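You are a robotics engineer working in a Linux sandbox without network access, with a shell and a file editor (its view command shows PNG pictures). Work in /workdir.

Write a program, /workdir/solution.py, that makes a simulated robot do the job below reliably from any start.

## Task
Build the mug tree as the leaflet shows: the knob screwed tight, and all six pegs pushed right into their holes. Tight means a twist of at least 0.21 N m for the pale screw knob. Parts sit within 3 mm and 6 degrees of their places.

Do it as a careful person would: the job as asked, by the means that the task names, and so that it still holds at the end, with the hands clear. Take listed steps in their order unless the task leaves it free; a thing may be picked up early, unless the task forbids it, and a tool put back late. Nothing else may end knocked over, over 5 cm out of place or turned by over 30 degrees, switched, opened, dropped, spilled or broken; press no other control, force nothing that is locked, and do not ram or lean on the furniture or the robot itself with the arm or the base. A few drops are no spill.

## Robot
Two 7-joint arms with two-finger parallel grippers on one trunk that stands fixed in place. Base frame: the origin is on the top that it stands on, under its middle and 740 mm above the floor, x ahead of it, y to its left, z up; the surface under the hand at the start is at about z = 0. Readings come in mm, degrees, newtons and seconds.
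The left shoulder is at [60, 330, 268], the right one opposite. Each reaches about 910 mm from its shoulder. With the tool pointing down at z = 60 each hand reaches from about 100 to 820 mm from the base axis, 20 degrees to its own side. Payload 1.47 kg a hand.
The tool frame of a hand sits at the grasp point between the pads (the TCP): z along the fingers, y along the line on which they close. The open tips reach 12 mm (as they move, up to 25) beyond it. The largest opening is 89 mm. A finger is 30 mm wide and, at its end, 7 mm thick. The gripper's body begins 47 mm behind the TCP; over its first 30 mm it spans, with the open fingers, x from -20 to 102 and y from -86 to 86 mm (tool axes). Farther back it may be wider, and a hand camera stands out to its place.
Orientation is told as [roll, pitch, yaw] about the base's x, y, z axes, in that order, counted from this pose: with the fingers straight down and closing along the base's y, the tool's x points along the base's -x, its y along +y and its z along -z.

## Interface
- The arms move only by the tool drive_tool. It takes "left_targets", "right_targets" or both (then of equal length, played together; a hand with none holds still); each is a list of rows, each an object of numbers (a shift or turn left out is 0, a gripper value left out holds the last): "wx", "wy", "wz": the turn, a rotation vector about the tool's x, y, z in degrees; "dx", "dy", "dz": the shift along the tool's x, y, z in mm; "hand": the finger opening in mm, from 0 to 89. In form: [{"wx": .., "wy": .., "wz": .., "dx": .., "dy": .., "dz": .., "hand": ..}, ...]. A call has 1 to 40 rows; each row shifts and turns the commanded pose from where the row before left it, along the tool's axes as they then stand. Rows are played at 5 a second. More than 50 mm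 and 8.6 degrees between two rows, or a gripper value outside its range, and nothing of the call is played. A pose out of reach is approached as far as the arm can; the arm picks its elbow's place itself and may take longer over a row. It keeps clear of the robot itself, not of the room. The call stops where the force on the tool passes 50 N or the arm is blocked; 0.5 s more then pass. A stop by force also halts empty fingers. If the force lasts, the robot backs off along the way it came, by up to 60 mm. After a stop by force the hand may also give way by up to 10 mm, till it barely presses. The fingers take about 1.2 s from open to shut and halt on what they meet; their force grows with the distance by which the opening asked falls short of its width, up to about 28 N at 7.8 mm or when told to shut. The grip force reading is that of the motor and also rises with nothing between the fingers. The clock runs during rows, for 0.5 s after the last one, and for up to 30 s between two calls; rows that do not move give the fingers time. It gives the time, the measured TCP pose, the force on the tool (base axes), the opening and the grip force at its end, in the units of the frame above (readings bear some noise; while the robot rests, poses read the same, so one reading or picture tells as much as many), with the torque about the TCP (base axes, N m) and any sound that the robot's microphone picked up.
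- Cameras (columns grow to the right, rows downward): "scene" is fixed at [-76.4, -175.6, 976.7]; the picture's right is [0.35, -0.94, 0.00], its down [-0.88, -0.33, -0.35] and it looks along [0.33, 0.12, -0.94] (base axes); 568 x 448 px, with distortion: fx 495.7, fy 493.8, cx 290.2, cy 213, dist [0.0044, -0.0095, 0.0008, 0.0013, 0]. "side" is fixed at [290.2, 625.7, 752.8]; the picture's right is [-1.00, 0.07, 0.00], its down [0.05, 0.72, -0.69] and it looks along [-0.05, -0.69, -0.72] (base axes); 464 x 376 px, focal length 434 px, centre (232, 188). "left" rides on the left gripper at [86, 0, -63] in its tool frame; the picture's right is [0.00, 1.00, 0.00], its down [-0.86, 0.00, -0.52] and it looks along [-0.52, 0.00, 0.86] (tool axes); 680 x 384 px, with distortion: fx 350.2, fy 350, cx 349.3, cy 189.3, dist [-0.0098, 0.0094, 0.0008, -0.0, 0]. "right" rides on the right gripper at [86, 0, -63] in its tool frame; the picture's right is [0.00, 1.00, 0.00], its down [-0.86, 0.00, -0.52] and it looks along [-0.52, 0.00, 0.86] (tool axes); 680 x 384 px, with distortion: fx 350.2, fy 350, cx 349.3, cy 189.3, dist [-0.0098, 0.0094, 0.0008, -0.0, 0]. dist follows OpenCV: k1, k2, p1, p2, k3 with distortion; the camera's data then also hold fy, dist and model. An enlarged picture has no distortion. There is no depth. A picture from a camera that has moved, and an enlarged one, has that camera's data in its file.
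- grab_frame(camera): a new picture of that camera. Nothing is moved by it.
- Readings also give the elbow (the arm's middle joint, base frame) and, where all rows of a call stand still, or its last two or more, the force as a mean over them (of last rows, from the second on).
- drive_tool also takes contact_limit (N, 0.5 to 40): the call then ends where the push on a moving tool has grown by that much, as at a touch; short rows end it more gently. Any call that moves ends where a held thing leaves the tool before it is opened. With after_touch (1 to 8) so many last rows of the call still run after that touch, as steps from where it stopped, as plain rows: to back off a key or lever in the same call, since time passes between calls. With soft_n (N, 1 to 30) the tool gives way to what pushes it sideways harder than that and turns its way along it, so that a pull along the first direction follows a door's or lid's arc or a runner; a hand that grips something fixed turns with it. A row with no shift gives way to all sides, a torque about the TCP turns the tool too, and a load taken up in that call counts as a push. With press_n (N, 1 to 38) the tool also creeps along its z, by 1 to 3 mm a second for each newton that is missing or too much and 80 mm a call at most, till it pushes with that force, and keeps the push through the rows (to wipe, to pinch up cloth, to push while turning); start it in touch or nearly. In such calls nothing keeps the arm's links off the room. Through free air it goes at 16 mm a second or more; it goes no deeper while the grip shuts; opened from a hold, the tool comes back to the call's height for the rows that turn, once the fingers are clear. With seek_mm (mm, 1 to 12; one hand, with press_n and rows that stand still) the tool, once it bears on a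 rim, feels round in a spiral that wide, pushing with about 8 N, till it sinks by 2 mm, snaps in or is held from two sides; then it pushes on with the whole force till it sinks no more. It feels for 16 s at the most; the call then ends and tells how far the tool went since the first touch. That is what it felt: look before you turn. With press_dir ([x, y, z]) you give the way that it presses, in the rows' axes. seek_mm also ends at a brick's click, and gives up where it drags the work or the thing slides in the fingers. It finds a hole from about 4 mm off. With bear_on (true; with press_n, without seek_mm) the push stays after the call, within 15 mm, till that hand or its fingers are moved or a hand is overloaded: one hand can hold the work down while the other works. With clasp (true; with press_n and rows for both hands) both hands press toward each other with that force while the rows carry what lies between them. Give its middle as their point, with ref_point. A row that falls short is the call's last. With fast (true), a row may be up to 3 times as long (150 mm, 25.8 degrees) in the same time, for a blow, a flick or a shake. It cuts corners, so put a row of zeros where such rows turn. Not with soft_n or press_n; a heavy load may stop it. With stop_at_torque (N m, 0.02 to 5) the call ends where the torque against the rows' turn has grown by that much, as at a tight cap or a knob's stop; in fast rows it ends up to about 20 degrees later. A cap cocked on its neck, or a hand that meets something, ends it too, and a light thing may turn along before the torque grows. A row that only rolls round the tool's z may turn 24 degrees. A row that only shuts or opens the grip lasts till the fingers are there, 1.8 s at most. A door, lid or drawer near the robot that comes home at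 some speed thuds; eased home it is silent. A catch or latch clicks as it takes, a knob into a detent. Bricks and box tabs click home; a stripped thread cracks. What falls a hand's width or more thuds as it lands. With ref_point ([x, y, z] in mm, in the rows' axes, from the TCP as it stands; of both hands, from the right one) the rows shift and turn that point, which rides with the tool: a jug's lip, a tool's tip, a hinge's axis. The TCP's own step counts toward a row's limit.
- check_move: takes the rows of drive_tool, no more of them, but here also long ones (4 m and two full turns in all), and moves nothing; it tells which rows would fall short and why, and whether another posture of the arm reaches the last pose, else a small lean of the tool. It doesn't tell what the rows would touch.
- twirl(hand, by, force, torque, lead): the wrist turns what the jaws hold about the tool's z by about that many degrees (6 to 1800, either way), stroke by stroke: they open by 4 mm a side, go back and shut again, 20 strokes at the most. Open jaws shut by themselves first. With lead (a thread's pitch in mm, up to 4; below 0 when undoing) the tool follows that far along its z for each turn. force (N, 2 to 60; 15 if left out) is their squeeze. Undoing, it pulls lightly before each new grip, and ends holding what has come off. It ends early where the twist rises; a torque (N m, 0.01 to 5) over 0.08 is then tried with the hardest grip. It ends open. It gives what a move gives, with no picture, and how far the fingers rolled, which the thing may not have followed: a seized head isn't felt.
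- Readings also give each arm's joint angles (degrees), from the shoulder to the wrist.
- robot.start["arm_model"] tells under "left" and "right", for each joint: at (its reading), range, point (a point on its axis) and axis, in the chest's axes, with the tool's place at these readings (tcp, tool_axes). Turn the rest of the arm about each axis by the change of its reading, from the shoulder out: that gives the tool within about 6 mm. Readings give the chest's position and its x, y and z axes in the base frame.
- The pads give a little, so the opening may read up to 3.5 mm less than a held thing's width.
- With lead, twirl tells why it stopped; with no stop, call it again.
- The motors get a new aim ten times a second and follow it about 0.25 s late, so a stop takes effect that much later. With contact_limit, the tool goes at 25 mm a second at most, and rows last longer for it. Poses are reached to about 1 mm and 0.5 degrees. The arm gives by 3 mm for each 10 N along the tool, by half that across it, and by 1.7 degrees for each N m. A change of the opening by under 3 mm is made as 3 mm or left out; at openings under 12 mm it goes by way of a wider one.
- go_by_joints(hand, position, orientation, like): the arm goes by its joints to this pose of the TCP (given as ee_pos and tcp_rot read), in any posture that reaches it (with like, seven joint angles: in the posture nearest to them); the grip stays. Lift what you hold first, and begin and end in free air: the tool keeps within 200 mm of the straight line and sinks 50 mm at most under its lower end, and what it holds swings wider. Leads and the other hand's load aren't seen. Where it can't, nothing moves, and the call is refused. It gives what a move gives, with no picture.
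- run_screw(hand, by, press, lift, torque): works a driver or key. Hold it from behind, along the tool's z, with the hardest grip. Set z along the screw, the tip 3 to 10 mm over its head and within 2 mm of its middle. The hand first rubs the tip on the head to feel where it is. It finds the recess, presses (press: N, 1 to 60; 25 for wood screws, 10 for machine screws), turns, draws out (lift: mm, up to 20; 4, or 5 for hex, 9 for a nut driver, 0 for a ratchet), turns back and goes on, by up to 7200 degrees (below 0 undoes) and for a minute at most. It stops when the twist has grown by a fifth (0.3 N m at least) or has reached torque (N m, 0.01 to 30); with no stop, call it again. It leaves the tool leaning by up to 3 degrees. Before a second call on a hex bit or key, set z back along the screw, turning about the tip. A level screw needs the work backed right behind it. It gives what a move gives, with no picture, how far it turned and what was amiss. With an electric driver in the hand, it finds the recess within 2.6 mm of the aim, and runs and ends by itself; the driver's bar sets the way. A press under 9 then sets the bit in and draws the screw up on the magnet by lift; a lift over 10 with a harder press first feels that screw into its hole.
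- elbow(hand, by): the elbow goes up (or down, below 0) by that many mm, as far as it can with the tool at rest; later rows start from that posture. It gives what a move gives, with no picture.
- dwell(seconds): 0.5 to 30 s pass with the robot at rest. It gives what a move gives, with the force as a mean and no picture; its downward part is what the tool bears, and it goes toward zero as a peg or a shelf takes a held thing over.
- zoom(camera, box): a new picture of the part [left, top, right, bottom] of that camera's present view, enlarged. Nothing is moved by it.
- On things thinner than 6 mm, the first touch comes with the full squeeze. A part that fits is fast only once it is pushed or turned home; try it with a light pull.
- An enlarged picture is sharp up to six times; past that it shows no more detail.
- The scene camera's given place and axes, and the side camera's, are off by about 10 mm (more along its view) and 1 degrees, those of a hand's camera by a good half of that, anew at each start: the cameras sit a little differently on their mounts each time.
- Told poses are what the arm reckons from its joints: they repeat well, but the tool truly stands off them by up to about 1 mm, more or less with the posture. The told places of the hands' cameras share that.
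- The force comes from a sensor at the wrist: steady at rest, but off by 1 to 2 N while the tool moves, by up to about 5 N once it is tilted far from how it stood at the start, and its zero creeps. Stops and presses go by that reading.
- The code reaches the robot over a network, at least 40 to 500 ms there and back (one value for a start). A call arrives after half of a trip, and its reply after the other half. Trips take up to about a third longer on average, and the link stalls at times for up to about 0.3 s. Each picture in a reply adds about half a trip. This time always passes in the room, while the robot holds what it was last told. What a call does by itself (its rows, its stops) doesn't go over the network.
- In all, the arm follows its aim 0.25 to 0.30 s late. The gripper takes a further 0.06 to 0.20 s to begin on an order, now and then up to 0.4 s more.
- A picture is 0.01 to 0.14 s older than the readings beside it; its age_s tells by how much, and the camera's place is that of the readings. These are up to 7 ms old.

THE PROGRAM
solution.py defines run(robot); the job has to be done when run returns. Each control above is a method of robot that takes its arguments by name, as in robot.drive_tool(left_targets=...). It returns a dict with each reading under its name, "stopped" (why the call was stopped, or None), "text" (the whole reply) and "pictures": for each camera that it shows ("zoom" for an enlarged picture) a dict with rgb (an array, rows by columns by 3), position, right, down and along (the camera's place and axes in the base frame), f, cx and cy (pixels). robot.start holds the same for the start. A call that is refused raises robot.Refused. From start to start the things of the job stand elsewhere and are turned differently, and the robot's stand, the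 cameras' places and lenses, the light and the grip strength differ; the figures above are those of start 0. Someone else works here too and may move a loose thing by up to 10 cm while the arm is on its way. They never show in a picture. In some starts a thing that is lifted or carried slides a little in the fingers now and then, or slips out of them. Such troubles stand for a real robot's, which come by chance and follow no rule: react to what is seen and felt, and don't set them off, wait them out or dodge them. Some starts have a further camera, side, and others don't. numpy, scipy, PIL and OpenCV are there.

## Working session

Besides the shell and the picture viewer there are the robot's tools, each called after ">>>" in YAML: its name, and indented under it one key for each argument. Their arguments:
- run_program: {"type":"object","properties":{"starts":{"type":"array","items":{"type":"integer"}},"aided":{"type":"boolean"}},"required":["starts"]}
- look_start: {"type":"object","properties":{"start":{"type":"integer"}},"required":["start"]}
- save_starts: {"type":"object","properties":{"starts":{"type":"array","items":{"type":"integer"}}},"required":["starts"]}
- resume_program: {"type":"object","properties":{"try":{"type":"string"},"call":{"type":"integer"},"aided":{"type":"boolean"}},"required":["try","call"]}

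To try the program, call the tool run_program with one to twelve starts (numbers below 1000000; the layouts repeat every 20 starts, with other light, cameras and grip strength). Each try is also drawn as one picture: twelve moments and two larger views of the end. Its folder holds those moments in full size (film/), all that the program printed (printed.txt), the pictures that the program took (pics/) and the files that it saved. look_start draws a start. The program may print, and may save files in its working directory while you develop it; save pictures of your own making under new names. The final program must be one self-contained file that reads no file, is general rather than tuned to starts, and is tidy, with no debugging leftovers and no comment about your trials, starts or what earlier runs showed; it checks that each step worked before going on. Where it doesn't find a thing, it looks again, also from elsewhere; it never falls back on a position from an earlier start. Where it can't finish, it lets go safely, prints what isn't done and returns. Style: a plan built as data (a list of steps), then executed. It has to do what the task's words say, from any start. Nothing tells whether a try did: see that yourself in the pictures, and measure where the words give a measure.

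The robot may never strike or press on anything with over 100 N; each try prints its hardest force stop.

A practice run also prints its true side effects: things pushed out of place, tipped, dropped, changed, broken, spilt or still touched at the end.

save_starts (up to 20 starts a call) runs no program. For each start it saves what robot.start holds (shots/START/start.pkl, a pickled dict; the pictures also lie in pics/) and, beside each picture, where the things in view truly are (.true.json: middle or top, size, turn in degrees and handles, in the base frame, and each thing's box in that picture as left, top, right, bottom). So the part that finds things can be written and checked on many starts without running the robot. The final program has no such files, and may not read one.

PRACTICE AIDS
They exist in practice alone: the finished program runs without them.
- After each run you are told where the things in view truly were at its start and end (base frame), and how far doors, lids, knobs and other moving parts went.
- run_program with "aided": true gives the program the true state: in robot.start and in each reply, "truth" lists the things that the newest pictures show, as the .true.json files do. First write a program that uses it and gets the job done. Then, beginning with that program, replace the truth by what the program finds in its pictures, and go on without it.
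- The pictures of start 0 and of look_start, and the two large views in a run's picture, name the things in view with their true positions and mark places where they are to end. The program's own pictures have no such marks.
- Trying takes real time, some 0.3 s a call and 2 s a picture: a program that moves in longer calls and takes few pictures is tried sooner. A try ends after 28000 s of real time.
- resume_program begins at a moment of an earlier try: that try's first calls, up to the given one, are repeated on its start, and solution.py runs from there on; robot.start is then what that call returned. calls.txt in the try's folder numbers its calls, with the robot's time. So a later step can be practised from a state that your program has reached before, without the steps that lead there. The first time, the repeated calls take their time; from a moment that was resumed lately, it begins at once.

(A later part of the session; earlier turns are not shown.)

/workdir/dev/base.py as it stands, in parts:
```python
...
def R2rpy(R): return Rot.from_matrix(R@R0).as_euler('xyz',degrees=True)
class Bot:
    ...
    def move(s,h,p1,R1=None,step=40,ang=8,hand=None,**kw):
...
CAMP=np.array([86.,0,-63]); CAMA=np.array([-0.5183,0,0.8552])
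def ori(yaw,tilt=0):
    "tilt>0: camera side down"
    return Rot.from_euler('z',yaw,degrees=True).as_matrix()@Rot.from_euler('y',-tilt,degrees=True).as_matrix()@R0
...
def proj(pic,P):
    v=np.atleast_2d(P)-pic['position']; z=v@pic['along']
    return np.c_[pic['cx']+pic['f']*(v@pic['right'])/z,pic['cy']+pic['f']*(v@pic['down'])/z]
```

```bash
cd /workdir; cat > dev/mont.py <<'E'
import sys,pickle,cv2,numpy as np
def load(f):
    if f.endswith('.pkl'): return pickle.load(open(f,'rb'))['rgb'][:,:,::-1].copy()
    return cv2.imread(f)
def mont(ims,cols,w,out,labels=None):
    h=int(w*ims[0].shape[0]/ims[0].shape[1]); o=[]
    for i,im in enumerate(ims):
        s=min(w/im.shape[1],h/im.shape[0]); r=cv2.resize(im,None,fx=s,fy=s,interpolation=cv2.INTER_AREA)[:h,:w]
        c=np.zeros((h,w,3),np.uint8); c[:r.shape[0],:r.shape[1]]=r
        if labels: cv2.putText(c,labels[i],(4,16),0,0.5,(0,255,255),1)
        o.append(c)
    while len(o)%cols: o.append(o[0]*0)
    cv2.imwrite(out,np.vstack([np.hstack(o[i:i+cols]) for i in range(0,len(o),cols)]))
if __name__=='__main__':
    cols,w=int(sys.argv[1]),int(sys.argv[2]); fs=sys.argv[3:]
    mont([load(f) for f in fs],cols,w,'/workdir/dev/m.png',[f.split('/')[-1][:-4] for f in fs])
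E
d=runs/003_start0; python3 dev/mont.py 3 600 $d/hand_{a,b,c,d}.pkl $d/fing{89,30,0}.pkl $d/fingz{50,12}.pkl
python3 - <<'E'
import sys; sys.path.insert(0,'/workdir/dev')
from base import *
for n in ['cal%d'%k for k in range(10)]+['fing89','fing70','fing50']:
    p=pickle.load(open(f'/workdir/runs/003_start0/{n}.pkl','rb'))
    Rc=np.c_[p['right'],p['down'],p['along']]; C=np.array([[0,-.8552,-.5183],[1,0,0],[0,-.5183,.8552]])
    R=Rc@C.T; t=p['position']-R@CAMP
    print(n,np.round(t-p['state']['left_ee_pos'],2),np.round(t,2),np.round(R2rpy(R),2),p['state']['left_tcp_rot'])
E
```

```text
cal0 [-0.43 -0.35  0.19] [201.67 199.85 340.49] [ 0.02 -0.06  0.15] [0.0, -0.2, 0.1]
cal1 [-1.19 -0.04  0.18] [351.71 200.06 354.28] [ 0.3  25.19  0.14] [0.3, 25.1, 0.2]
cal2 [-0.71 -0.07  0.14] [125.39 199.83 340.84] [ -0.21 -11.7   -0.32] [-0.2, -11.8, -0.3]
cal3 [-0.82 -0.17  0.21] [244.58  96.23 339.81] [-2.000e-02  2.600e-01  4.495e+01] [0.0, 0.2, 45.0]
cal4 [-0.8   0.23 -0.33] [349.3   53.23 340.07] [-0.3   0.15 90.15] [-0.3, 0.0, 90.2]
cal5 [-0.48 -0.16  0.44] [350.62 201.94 354.54] [ 0.19 24.92 89.97] [0.2, 24.8, 90.0]
cal6 [-0.18 -0.32  0.3 ] [394.62 154.98 368.7 ] [-1.0000e-02  1.5080e+01  1.3508e+02] [0.0, 15.0, 135.1]
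cal7 [-0.   -0.11  0.28] [445.9  199.59 361.18] [  0.18  10.19 179.85] [0.2, 10.1, 179.9]
cal8 [-0.3  -0.67  0.75] [350.3  126.73 397.15] [4.000e-02 1.495e+01 9.014e+01] [0.2, 14.7, 90.1]
cal9 [-1.05 -0.2   0.31] [292.85 166.8  368.21] [-0.41 14.99 30.01] [-0.4, 14.9, 30.0]
fing89 [-1.07 -0.24  0.21] [293.03 166.76 368.21] [-0.41 14.98 30.07] [-0.4, 14.9, 30.1]
fing70 [-1.07 -0.24  0.31] [293.03 166.76 368.21] [-0.41 14.98 30.07] [-0.4, 14.9, 30.1]
fing50 [-1.08 -0.23  0.21] [293.02 166.77 368.11] [-0.41 14.98 30.07] [-0.4, 14.9, 30.1]
```

View /workdir/dev/m.png

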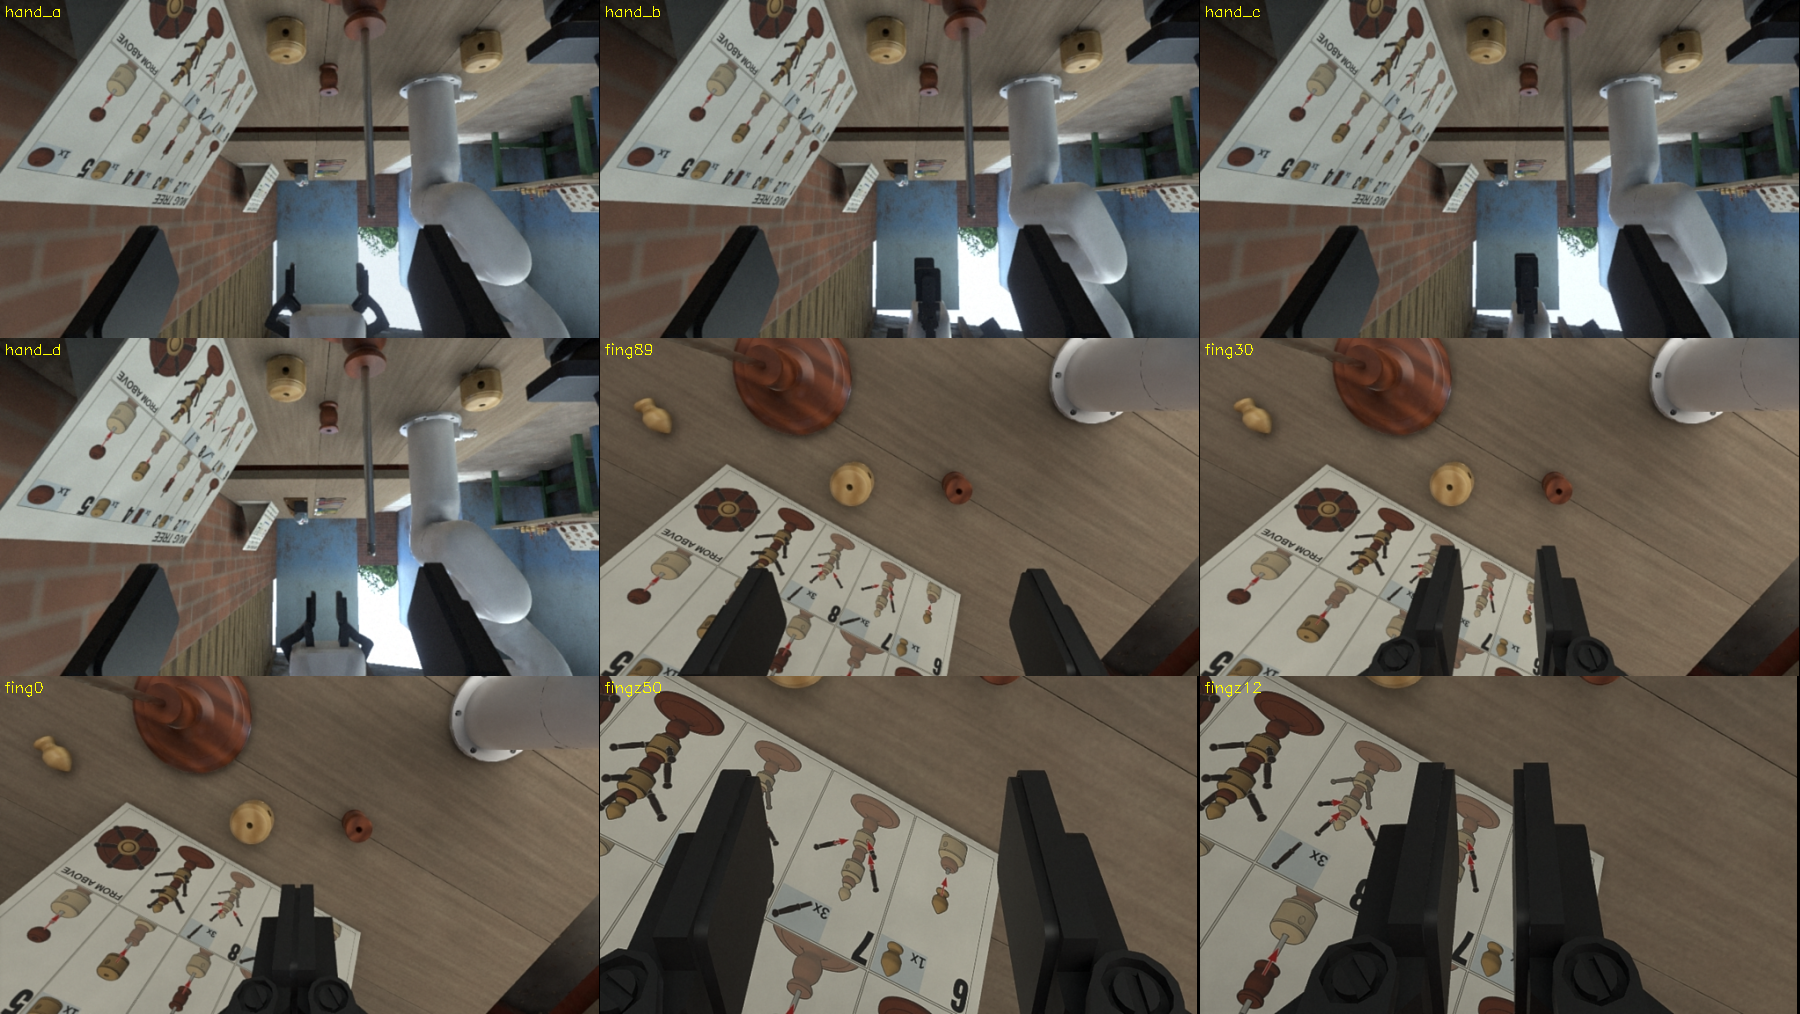

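```bash
cd /workdir; cat > dev/ba0.py <<'E'
import sys,time; sys.path.insert(0,'/workdir/dev')
from base import *
from scipy.optimize import least_squares
pics=[pickle.load(open(f'/workdir/runs/003_start0/cal{k}.pkl','rb')) for k in range(10)]
sift=cv2.SIFT_create(contrastThreshold=0.01)
F=[]
for p in pics:
    g=cv2.cvtColor(p['rgb'],cv2.COLOR_RGB2GRAY); m=np.full(g.shape,255,np.uint8); m[250:,60:215]=0; m[250:,450:620]=0
    k,d=sift.detectAndCompute(g,m); uv=np.array([q.pt for q in k])
    K=np.array([[p['f'],0,p['cx']],[0,p['fy'],p['cy']],[0,0,1]])
    n=cv2.undistortPoints(uv[:,None],K,np.array(p['dist']))[:,0]
    F.append((n,d)); print(len(k),end=' ')
M=[]
for i in range(10):
  for j in range(i):
    mm=cv2.BFMatcher().knnMatch(F[i][1],F[j][1],k=2)
    for a,b in mm:
        if a.distance<0.7*b.distance: M.append((i,j,*F[i][0][a.queryIdx],*F[j][0][a.trainIdx]))
M=np.array(M); print(len(M))
Rs=np.array([np.c_[p['right'],p['down'],p['along']] for p in pics]); Ps=np.array([p['position'] for p in pics])
def res(x,M,ret=False):
    dR=Rot.from_rotvec(x[:3],degrees=True).as_matrix()
    R=Rs@dR; P=Ps+Rs@x[3:6]
    i,j=M[:,0].astype(int),M[:,1].astype(int)
    s=1+x[6] if len(x)>6 else 1
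    a=np.einsum('nij,nj->ni',R[i],np.c_[M[:,2:4]*s,np.ones(len(M))]); b=np.einsum('nij,nj->ni',R[j],np.c_[M[:,4:6]*s,np.ones(len(M))])
    a/=np.linalg.norm(a,axis=1)[:,None]; b/=np.linalg.norm(b,axis=1)[:,None]
    n=np.cross(a,b); n/=np.linalg.norm(n,axis=1)[:,None]; d=P[j]-P[i]
    e=(n*d).sum(1)
    if ret:
        ab=(a*b).sum(1); t=((d*a).sum(1)-ab*(d*b).sum(1))/(1-ab**2); return P[i]+a*t[:,None]
    return e
for n in (6,7):
  x=np.zeros(n); G=M[np.abs(res(x,M))<12]
  for sc in (3,1,.5):
    r=least_squares(res,x,args=(G,),loss='cauchy',f_scale=sc); x=r.x
  e=res(x,G); print(np.round(x,3),np.median(np.abs(e)),len(G), np.sqrt(np.diag(np.linalg.inv(r.jac.T@r.jac))).round(3)*.5)
  X=res(x,G,True); ok=(np.abs(X[:,2])<8)&(np.abs(e)<1); print('table',ok.sum(),np.median(X[ok,2]))
  for i in range(10): print(' '.join('%5.2f'%np.median(e[(G[:,0]==i)&(G[:,1]==j)]) if ((G[:,0]==i)&(G[:,1]==j)).sum()>5 else '  -  ' for j in range(i)))
E
time python3 dev/ba0.py
```

```text
1025 1131 1119 1055 1436 1207 1516 1220 1557 1004 5466
[-2.1900e-01 -1.1100e-01 -9.0000e-03  4.4070e+00  1.5400e-01 -1.2165e+01] 0.35123663925132864 4306 [0.0175 0.014  0.039  0.1145 0.1325 0.619 ]
table 306 -0.10911696539574223

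 0.13
-0.01  0.15
-0.19  0.59 -0.03
-0.36  0.29 -0.18 -0.04
-0.03  0.02  0.07  0.38  0.30
-0.19 -0.01 -0.26  0.08  0.28 -0.22
-0.76 -0.86 -1.28  0.65 -0.01 -0.99 -0.32
-0.16  0.19 -0.14  0.17  0.18  0.31  0.03  0.13
-0.27  0.10 -0.10  0.45  0.27  0.19  0.01 -0.57  0.19
[-2.4000e-01 -1.1600e-01  6.0000e-03  4.4330e+00  3.1000e-02 -1.2177e+01
 -3.0000e-03] 0.3512139655573938 4306 [0.0205 0.0145 0.0405 0.1165 0.1475 0.6245 0.0015]
table 307 -0.0981390964237221

 0.16
-0.01  0.17
-0.19  0.56 -0.07
-0.34  0.30 -0.18 -0.07
 0.00  0.02  0.07  0.39  0.33
-0.19 -0.01 -0.27  0.09  0.29 -0.21
-0.78 -0.84 -1.24  0.61  0.01 -1.01 -0.31
-0.16  0.18 -0.12  0.16  0.21  0.30  0.01  0.13
-0.26  0.10 -0.11  0.44  0.29  0.19  0.03 -0.58  0.18
real	0m2.607s
user	0m3.846s
sys	0m0.273s
```

```bash
cd /workdir; cat dev/base.py > solution.py; cat >> solution.py <<'E'
import time
def run(robot):
    b=Bot(robot); t0=time.time()
    def shot(h,name,P=None,size=None):
        if P is None: r=robot.grab_frame(camera=h)
        else:
            p=b.full; uv=proj(p,np.array(P,float))[0]; z=(np.array(P)-p['position'])@p['along']; hh=max(32,p['f']*size/z/2)
            box=[uv[0]-hh*1.77-(6 if h=='left' else 0),uv[1]-hh,uv[0]+hh*1.77,uv[1]+hh]
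            box=[max(0,box[0]),max(0,box[1]),min(680,box[2]),min(384,box[3])]
            r=robot.zoom(camera=h,box=[int(v) for v in box])
        pic=list(r['pictures'].values())[0]; pic['state']={k:v for k,v in b.last.items() if k.startswith(h)}
        if P is None: b.full=pic
        pickle.dump(pic,open(name+'.pkl','wb'))
    def go(h,p,R):
        b.last=robot.go_by_joints(hand=h,position=[float(v) for v in p],orientation=[float(v) for v in R2rpy(R)]); print(b.last['clock'],b.last['stopped'],b.last[h+'_joint angles'])
    b.move('right',[400,-450,380],ori(0))
    b.move('left',[280,450,380],ori(0))
    R=ori(265,45); go('left',np.array([300,500,300])-R@CAMP,R)
    b.move('left',np.array([300,480,80])-R@CAMP,R)
    shot('left','g0'); shot('left','g_spacer',[286,244,26],80); shot('left','g_hubA',[356,112,25],80); shot('left','g_hubB',[50,147,25],80)
    shot('left','g_foot',[268,-29,50],130); shot('left','g_tip',[268,-29,270],60); shot('left','g_collar',[116,-91,10],60); shot('left','g_knob',[414,-169,16],60)
    b.move('left',np.array([300,330,150])-R@CAMP,R)
    shot('left','h0'); shot('left','h_hubA',[356,112,25],80); shot('left','h_hubB',[50,147,25],80); shot('left','h_foot',[268,-29,50],130)
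    b.move('left',[300,100,400],ori(265,40)); b.move('left',[268,20,320],ori(265,30))
    shot('left','i0'); shot('left','i_tip',[268,-29,272],50)
    b.move('left',[300,300,400],ori(265,0))
    # right hand: pegs
    R=ori(120,45); go('right',np.array([370,-420,300])-R@CAMP,R)
    b.move('right',np.array([370,-420,110])-R@CAMP,R)
    shot('right','j0'); shot('right','j_peg',[220,-281,66],110); shot('right','j_peghead',[220,-281,90],50); shot('right','j_peglow',[220,-281,40],50);shot('right','j_knob',[414,-169,16],60); shot('right','j_foot',[268,-29,50],130); shot('right','j_hubA',[356,112,25],80)
    b.move('right',[370,-420,350],R)
    for i in range(3):
        b.last=robot.dwell(seconds=0.5); print('dwell',b.last['right_ee_pos'],b.last['right_tcp_rot'])
    for row in [dict(dx=0)]*3+[dict(dy=0.3)]*5+[dict(dy=-0.3)]*5+[dict(dy=10),dict(dy=-10),dict(dz=10),dict(dz=-10)]:
        b.last=robot.drive_tool(right_targets=[row]); print(row,b.last['clock'],b.last['right_ee_pos'],b.last['right_tcp_rot'])
E
```

```text
(no output)
```

>>> run_program:
  starts: [0]

```text
start 0: the program crashed; ended at 13 s after 10 calls; force stops 0; side effects: none; picture: runs/004_start0/film.png
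truly, at the start (base frame, mm): mug tree foot middle [268.0, -29.0, 141.0], turned -87.0 degrees; pale peg hub middle [356.0, 112.0, 25.0], turned -93.0 degrees; dark mug peg middle [196.0, -177.0, 56.0], turned 77.0 degrees; dark mug peg middle [185.0, -223.0, 56.0], turned 77.0 degrees; dark mug peg middle [174.0, -270.0, 56.0], turned 77.0 degrees; pale peg hub middle [50.0, 147.0, 25.0], turned -61.0 degrees; dark mug peg middle [242.0, -188.0, 56.0], turned 77.0 degrees; dark mug peg middle [231.0, -235.0, 56.0], turned 77.0 degrees; dark mug peg middle [220.0, -281.0, 56.0], turned 77.0 degrees; long red spacer middle [286.0, 244.0, 26.0], turned -155.0 degrees; short red collar middle [116.0, -91.0, 10.0], turned -6.0 degrees; pale screw knob middle [414.0, -169.0, 16.0], turned -115.0 degrees; mug tree leaflet middle [531.0, 143.0, 133.0], turned -91.0 degrees; peg block middle [208.0, -229.0, 14.0], turned -103.0 degrees; round mallet middle [545.0, -590.0, 120.0], turned 90.0 degrees
truly, at the end (base frame, mm): mug tree foot middle [268.0, -29.0, 141.0], turned -87.0 degrees; pale peg hub middle [356.0, 112.0, 25.0], turned -93.0 degrees; dark mug peg middle [196.0, -177.0, 56.0], turned 77.0 degrees; dark mug peg middle [185.0, -223.0, 56.0], turned 77.0 degrees; dark mug peg middle [174.0, -270.0, 56.0], turned 77.0 degrees; pale peg hub middle [50.0, 147.0, 25.0], turned -61.0 degrees; dark mug peg middle [242.0, -188.0, 56.0], turned 77.0 degrees; dark mug peg middle [231.0, -235.0, 56.0], turned 77.0 degrees; dark mug peg middle [220.0, -281.0, 56.0], turned 77.0 degrees; long red spacer middle [286.0, 244.0, 26.0], turned -155.0 degrees; short red collar middle [116.0, -91.0, 10.0], turned -6.0 degrees; pale screw knob middle [414.0, -169.0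, 16.0], turned -115.0 degrees; mug tree leaflet middle [531.0, 143.0, 133.0], turned -91.0 degrees; round mallet middle [545.0, -590.0, 120.0], turned 90.0 degrees
move right [ 400 -450  380] err [-0.5 -1.1 -0.1] 0.2 None [66.2, -50.7, -49.3, 110.3, -37.2, 104.6, -161.1]
move left [280 450 380] err [ 0.  -0.9  0.4] 0.25 None [48.9, -64.3, -32.9, 124.0, -32.2, 112.6, -160.2]
9.7 None [-105.0, -36.4, 44.6, 127.6, 37.3, 124.5, 17.3]
move left [290.8 375.   96.3] err [-0.4  0.2 -0.2] 0.14 None [-116.1, -22.7, 76.3, 150.9, 46.4, 84.5, 10.1]
Traceback (most recent call last):
  File "solution.py", line 61, in run
    shot('left','g_foot',[268,-29,50],130); shot('left','g_tip',[268,-29,270],60); shot('left','g_collar',[116,-91,10],60); shot('left','g_knob',[414,-169,16],60)
                                            ~~~~^^^^^^^^^^^^^^^^^^^^^^^^^^^^^^^^^
  File "solution.py", line 50, in shot
    r=robot.zoom(camera=h,box=[int(v) for v in box])
Refused: 395 is not a number from 0 to 384
```

```bash
cd /workdir; d=$(ls -d runs/* | tail -1); python3 dev/mont.py 3 660 $d/g_{spacer,hubA,hubB,foot,collar,knob}.pkl $d/h_{hubA,hubB,foot}.pkl $d/i_tip.pkl $d/j_{peg,peghead,peglow,knob,foot}.pkl
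```

```text
Traceback (most recent call last):
  File "/workdir/dev/mont.py", line 16, in <module>
    mont([load(f) for f in fs],cols,w,'/workdir/dev/m.png',[f.split('/')[-1][:-4] for f in fs])
          ~~~~^^^
  File "/workdir/dev/mont.py", line 3, in load
    if f.endswith('.pkl'): return pickle.load(open(f,'rb'))['rgb'][:,:,::-1].copy()
                                              ~~~~^^^^^^^^
FileNotFoundError: [Errno 2] No such file or directory: 'runs/004_start0/g_collar.pkl'
```

View /workdir/dev/m.png

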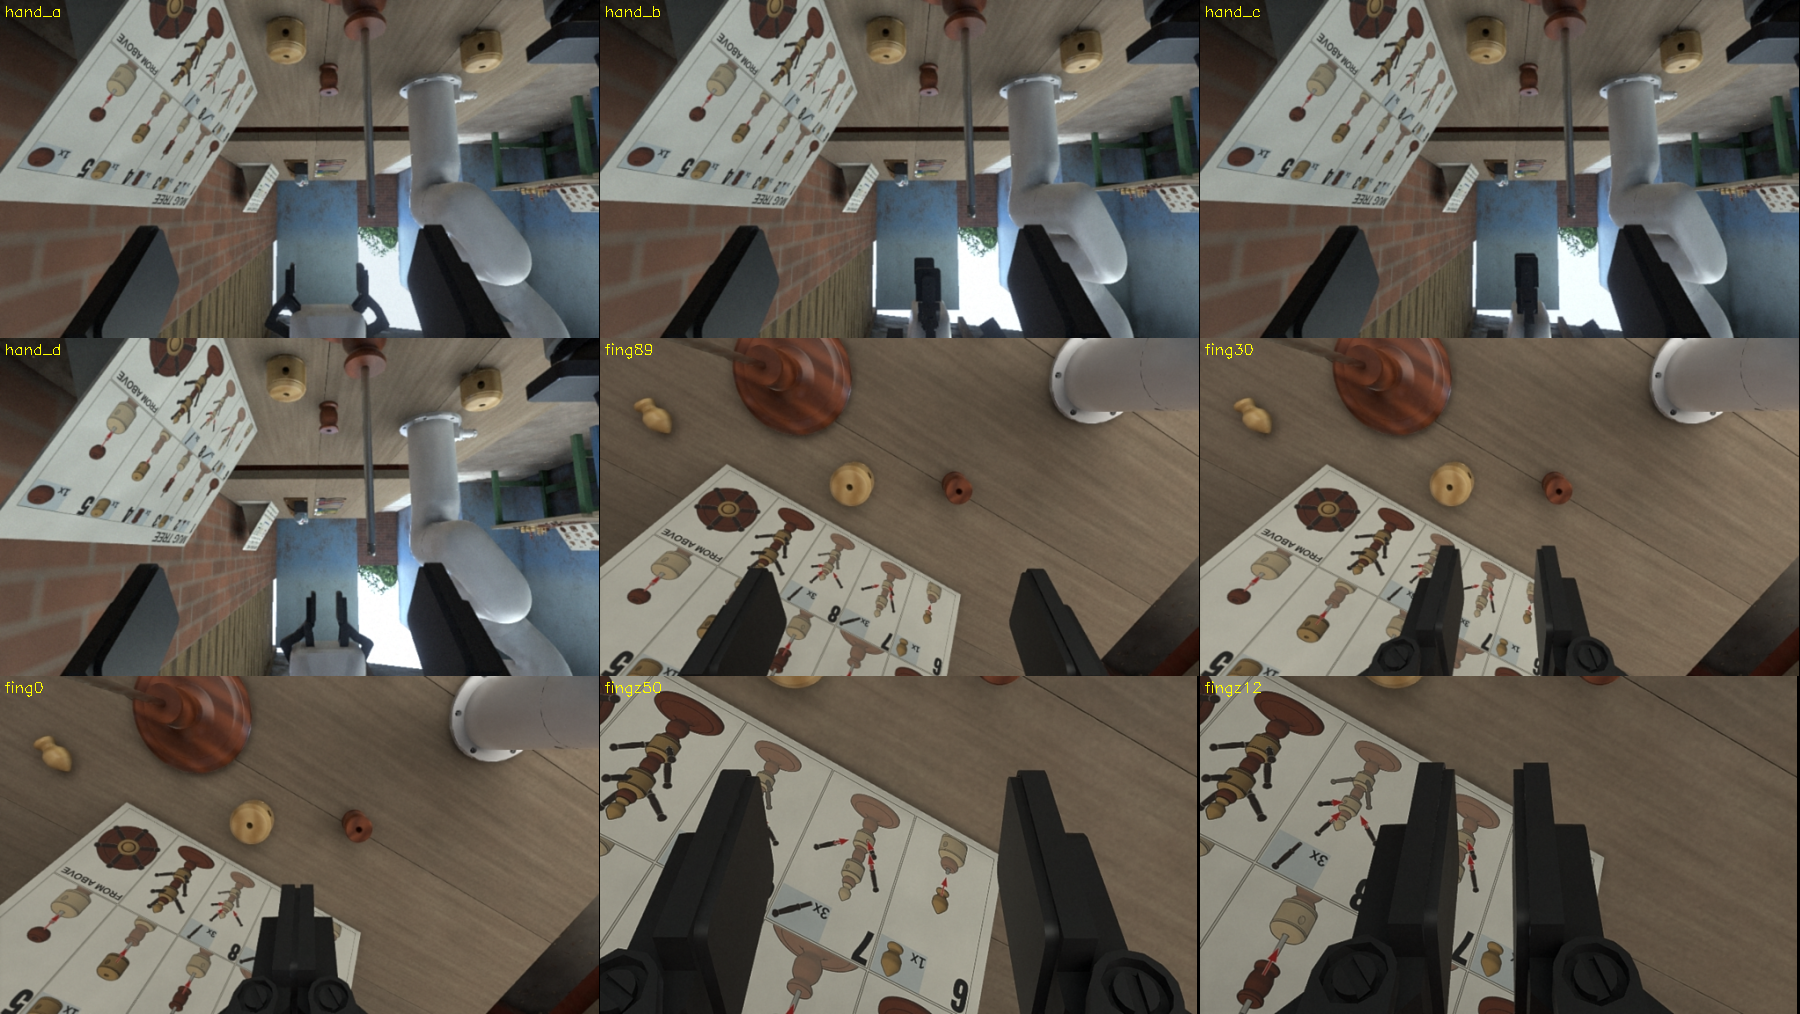

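```bash
cd /workdir; python3 - <<'E'
s=open('solution.py').read()
s=s.replace("            r=robot.zoom(camera=h,box","            if box[2]-box[0]<10 or box[3]-box[1]<10: print('skip',name); return\n            r=robot.zoom(camera=h,box")
open('solution.py','w').write(s)
E
```

```text
(no output)
```

>>> run_program:
  starts: [0]

```text
start 0: the program ran to its end; ended at 51 s after 51 calls; force stops 0; side effects: none; picture: runs/005_start0/film.png
truly, at the start (base frame, mm): mug tree foot middle [268.0, -29.0, 141.0], turned -87.0 degrees; pale peg hub middle [356.0, 112.0, 25.0], turned -93.0 degrees; dark mug peg middle [196.0, -177.0, 56.0], turned 77.0 degrees; dark mug peg middle [185.0, -223.0, 56.0], turned 77.0 degrees; dark mug peg middle [174.0, -270.0, 56.0], turned 77.0 degrees; pale peg hub middle [50.0, 147.0, 25.0], turned -61.0 degrees; dark mug peg middle [242.0, -188.0, 56.0], turned 77.0 degrees; dark mug peg middle [231.0, -235.0, 56.0], turned 77.0 degrees; dark mug peg middle [220.0, -281.0, 56.0], turned 77.0 degrees; long red spacer middle [286.0, 244.0, 26.0], turned -155.0 degrees; short red collar middle [116.0, -91.0, 10.0], turned -6.0 degrees; pale screw knob middle [414.0, -169.0, 16.0], turned -115.0 degrees; mug tree leaflet middle [531.0, 143.0, 133.0], turned -91.0 degrees; peg block middle [208.0, -229.0, 14.0], turned -103.0 degrees; round mallet middle [545.0, -590.0, 120.0], turned 90.0 degrees
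truly, at the end (base frame, mm): mug tree foot middle [268.0, -29.0, 141.0], turned -87.0 degrees; pale peg hub middle [356.0, 112.0, 25.0], turned -93.0 degrees; dark mug peg middle [196.0, -177.0, 56.0], turned 77.0 degrees; dark mug peg middle [185.0, -223.0, 56.0], turned 77.0 degrees; dark mug peg middle [174.0, -270.0, 56.0], turned 77.0 degrees; pale peg hub middle [50.0, 147.0, 25.0], turned -61.0 degrees; dark mug peg middle [242.0, -188.0, 56.0], turned 77.0 degrees; dark mug peg middle [231.0, -235.0, 56.0], turned 77.0 degrees; dark mug peg middle [220.0, -281.0, 56.0], turned 77.0 degrees; long red spacer middle [286.0, 244.0, 26.0], turned -155.0 degrees; short red collar middle [116.0, -91.0, 10.0], turned -6.0 degrees; pale screw knob middle [414.0, -169.0, 16.0], turned -115.0 degrees; round mallet middle [545.0, -590.0, 120.0], turned 90.0 degrees; peg block middle [208.0, -229.0, 14.0], turned -103.0 degrees; mug tree leaflet middle [531.0, 143.0, 133.0], turned -91.0 degrees
move right [ 400 -450  380] err [-0.5 -1.1 -0.1] 0.2 None [66.2, -50.7, -49.3, 110.3, -37.2, 104.6, -161.1]
move left [280 450 380] err [ 0.  -0.9  0.4] 0.25 None [48.9, -64.3, -32.9, 124.0, -32.2, 112.6, -160.2]
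9.7 None [-105.0, -36.4, 44.6, 127.6, 37.3, 124.5, 17.3]
move left [290.8 375.   96.3] err [-0.4  0.2 -0.2] 0.14 None [-116.1, -22.7, 76.3, 150.9, 46.4, 84.5, 10.1]
skip g_tip
move left [290.8 225.  166.3] err [ 0.6  1.  -0.2] 0.08 None [-73.3, -56.3, 52.4, 160.4, 65.6, 109.5, 28.0]
move left [300 100 400] err [-0.2 -0.6  0.5] 0.38 None [-63.5, -65.2, 33.0, 128.7, 71.2, 131.0, 69.6]
move left [268  20 320] err [ 0.1  0.6 -1.8] 0.28 None [-41.7, -72.7, 43.2, 136.6, 73.6, 111.9, 82.3]
move left [300 300 400] err [ 0.4 -0.6  1.6] 0.14 None [-55.8, -55.9, 28.4, 121.7, 24.7, 109.0, 54.7]
27.9 None [-52.5, -19.0, 23.4, 124.0, 28.7, 113.5, 29.0]
move right [ 317.3 -328.8  126.3] err [ 0.4  0.7 -0.3] 0.41 None [-49.3, -2.4, 26.7, 142.3, 26.7, 80.2, 22.5]
move right [ 370 -420  350] err [-0.7  0.3  0.4] 0.44 None [-51.5, -0.1, 18.6, 101.0, 21.5, 118.5, 30.7]
dwell [369.3, -419.8, 350.4] [-0.1, -44.7, 120.0]
dwell [369.3, -419.8, 350.5] [-0.1, -44.7, 120.0]
dwell [369.3, -419.8, 350.5] [-0.1, -44.7, 120.0]
{'dx': 0} 37.4 [369.3, -419.8, 350.4] [-0.1, -44.7, 120.0]
{'dx': 0} 38.2 [369.3, -419.8, 350.4] [-0.1, -44.7, 120.0]
{'dx': 0} 39.1 [369.3, -419.8, 350.4] [-0.1, -44.7, 120.0]
{'dy': 0.3} 40.0 [369.3, -419.8, 350.4] [-0.1, -44.7, 120.0]
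{'dy': 0.3} 40.8 [369.3, -419.8, 350.4] [-0.1, -44.7, 120.0]
{'dy': 0.3} 41.7 [369.3, -419.8, 350.4] [-0.1, -44.7, 120.0]
{'dy': 0.3} 42.5 [368.2, -420.1, 350.4] [-0.1, -44.7, 120.0]
{'dy': 0.3} 43.4 [368.3, -420.1, 350.4] [-0.1, -44.7, 120.0]
{'dy': -0.3} 44.3 [368.3, -420.1, 350.4] [-0.1, -44.7, 120.0]
{'dy': -0.3} 45.1 [368.3, -420.1, 350.4] [-0.1, -44.7, 120.0]
{'dy': -0.3} 46.0 [369.3, -419.9, 350.2] [-0.1, -44.7, 120.0]
{'dy': -0.3} 46.9 [369.2, -420.0, 350.2] [-0.1, -44.7, 120.0]
{'dy': -0.3} 47.8 [369.2, -420.0, 350.2] [-0.1, -44.7, 120.0]
{'dy': 10} 48.6 [360.1, -424.0, 350.3] [-0.1, -44.7, 120.0]
{'dy': -10} 49.5 [369.8, -419.8, 350.1] [0.0, -44.7, 119.9]
{'dz': 10} 50.4 [365.7, -413.0, 343.7] [-0.1, -44.7, 120.0]
{'dz': -10} 51.2 [369.8, -419.5, 350.7] [-0.1, -44.6, 120.0]
```

```bash
cd /workdir; d=$(ls -d runs/* | tail -1); rm dev/m.png; python3 dev/mont.py 3 660 $(ls $d/g_{spacer,hubA,hubB,foot,collar,knob}.pkl $d/h_{hubA,hubB,foot}.pkl $d/i_tip.pkl $d/j_{peg,peghead,peglow,knob,foot}.pkl)
```

```text
(no output)
```

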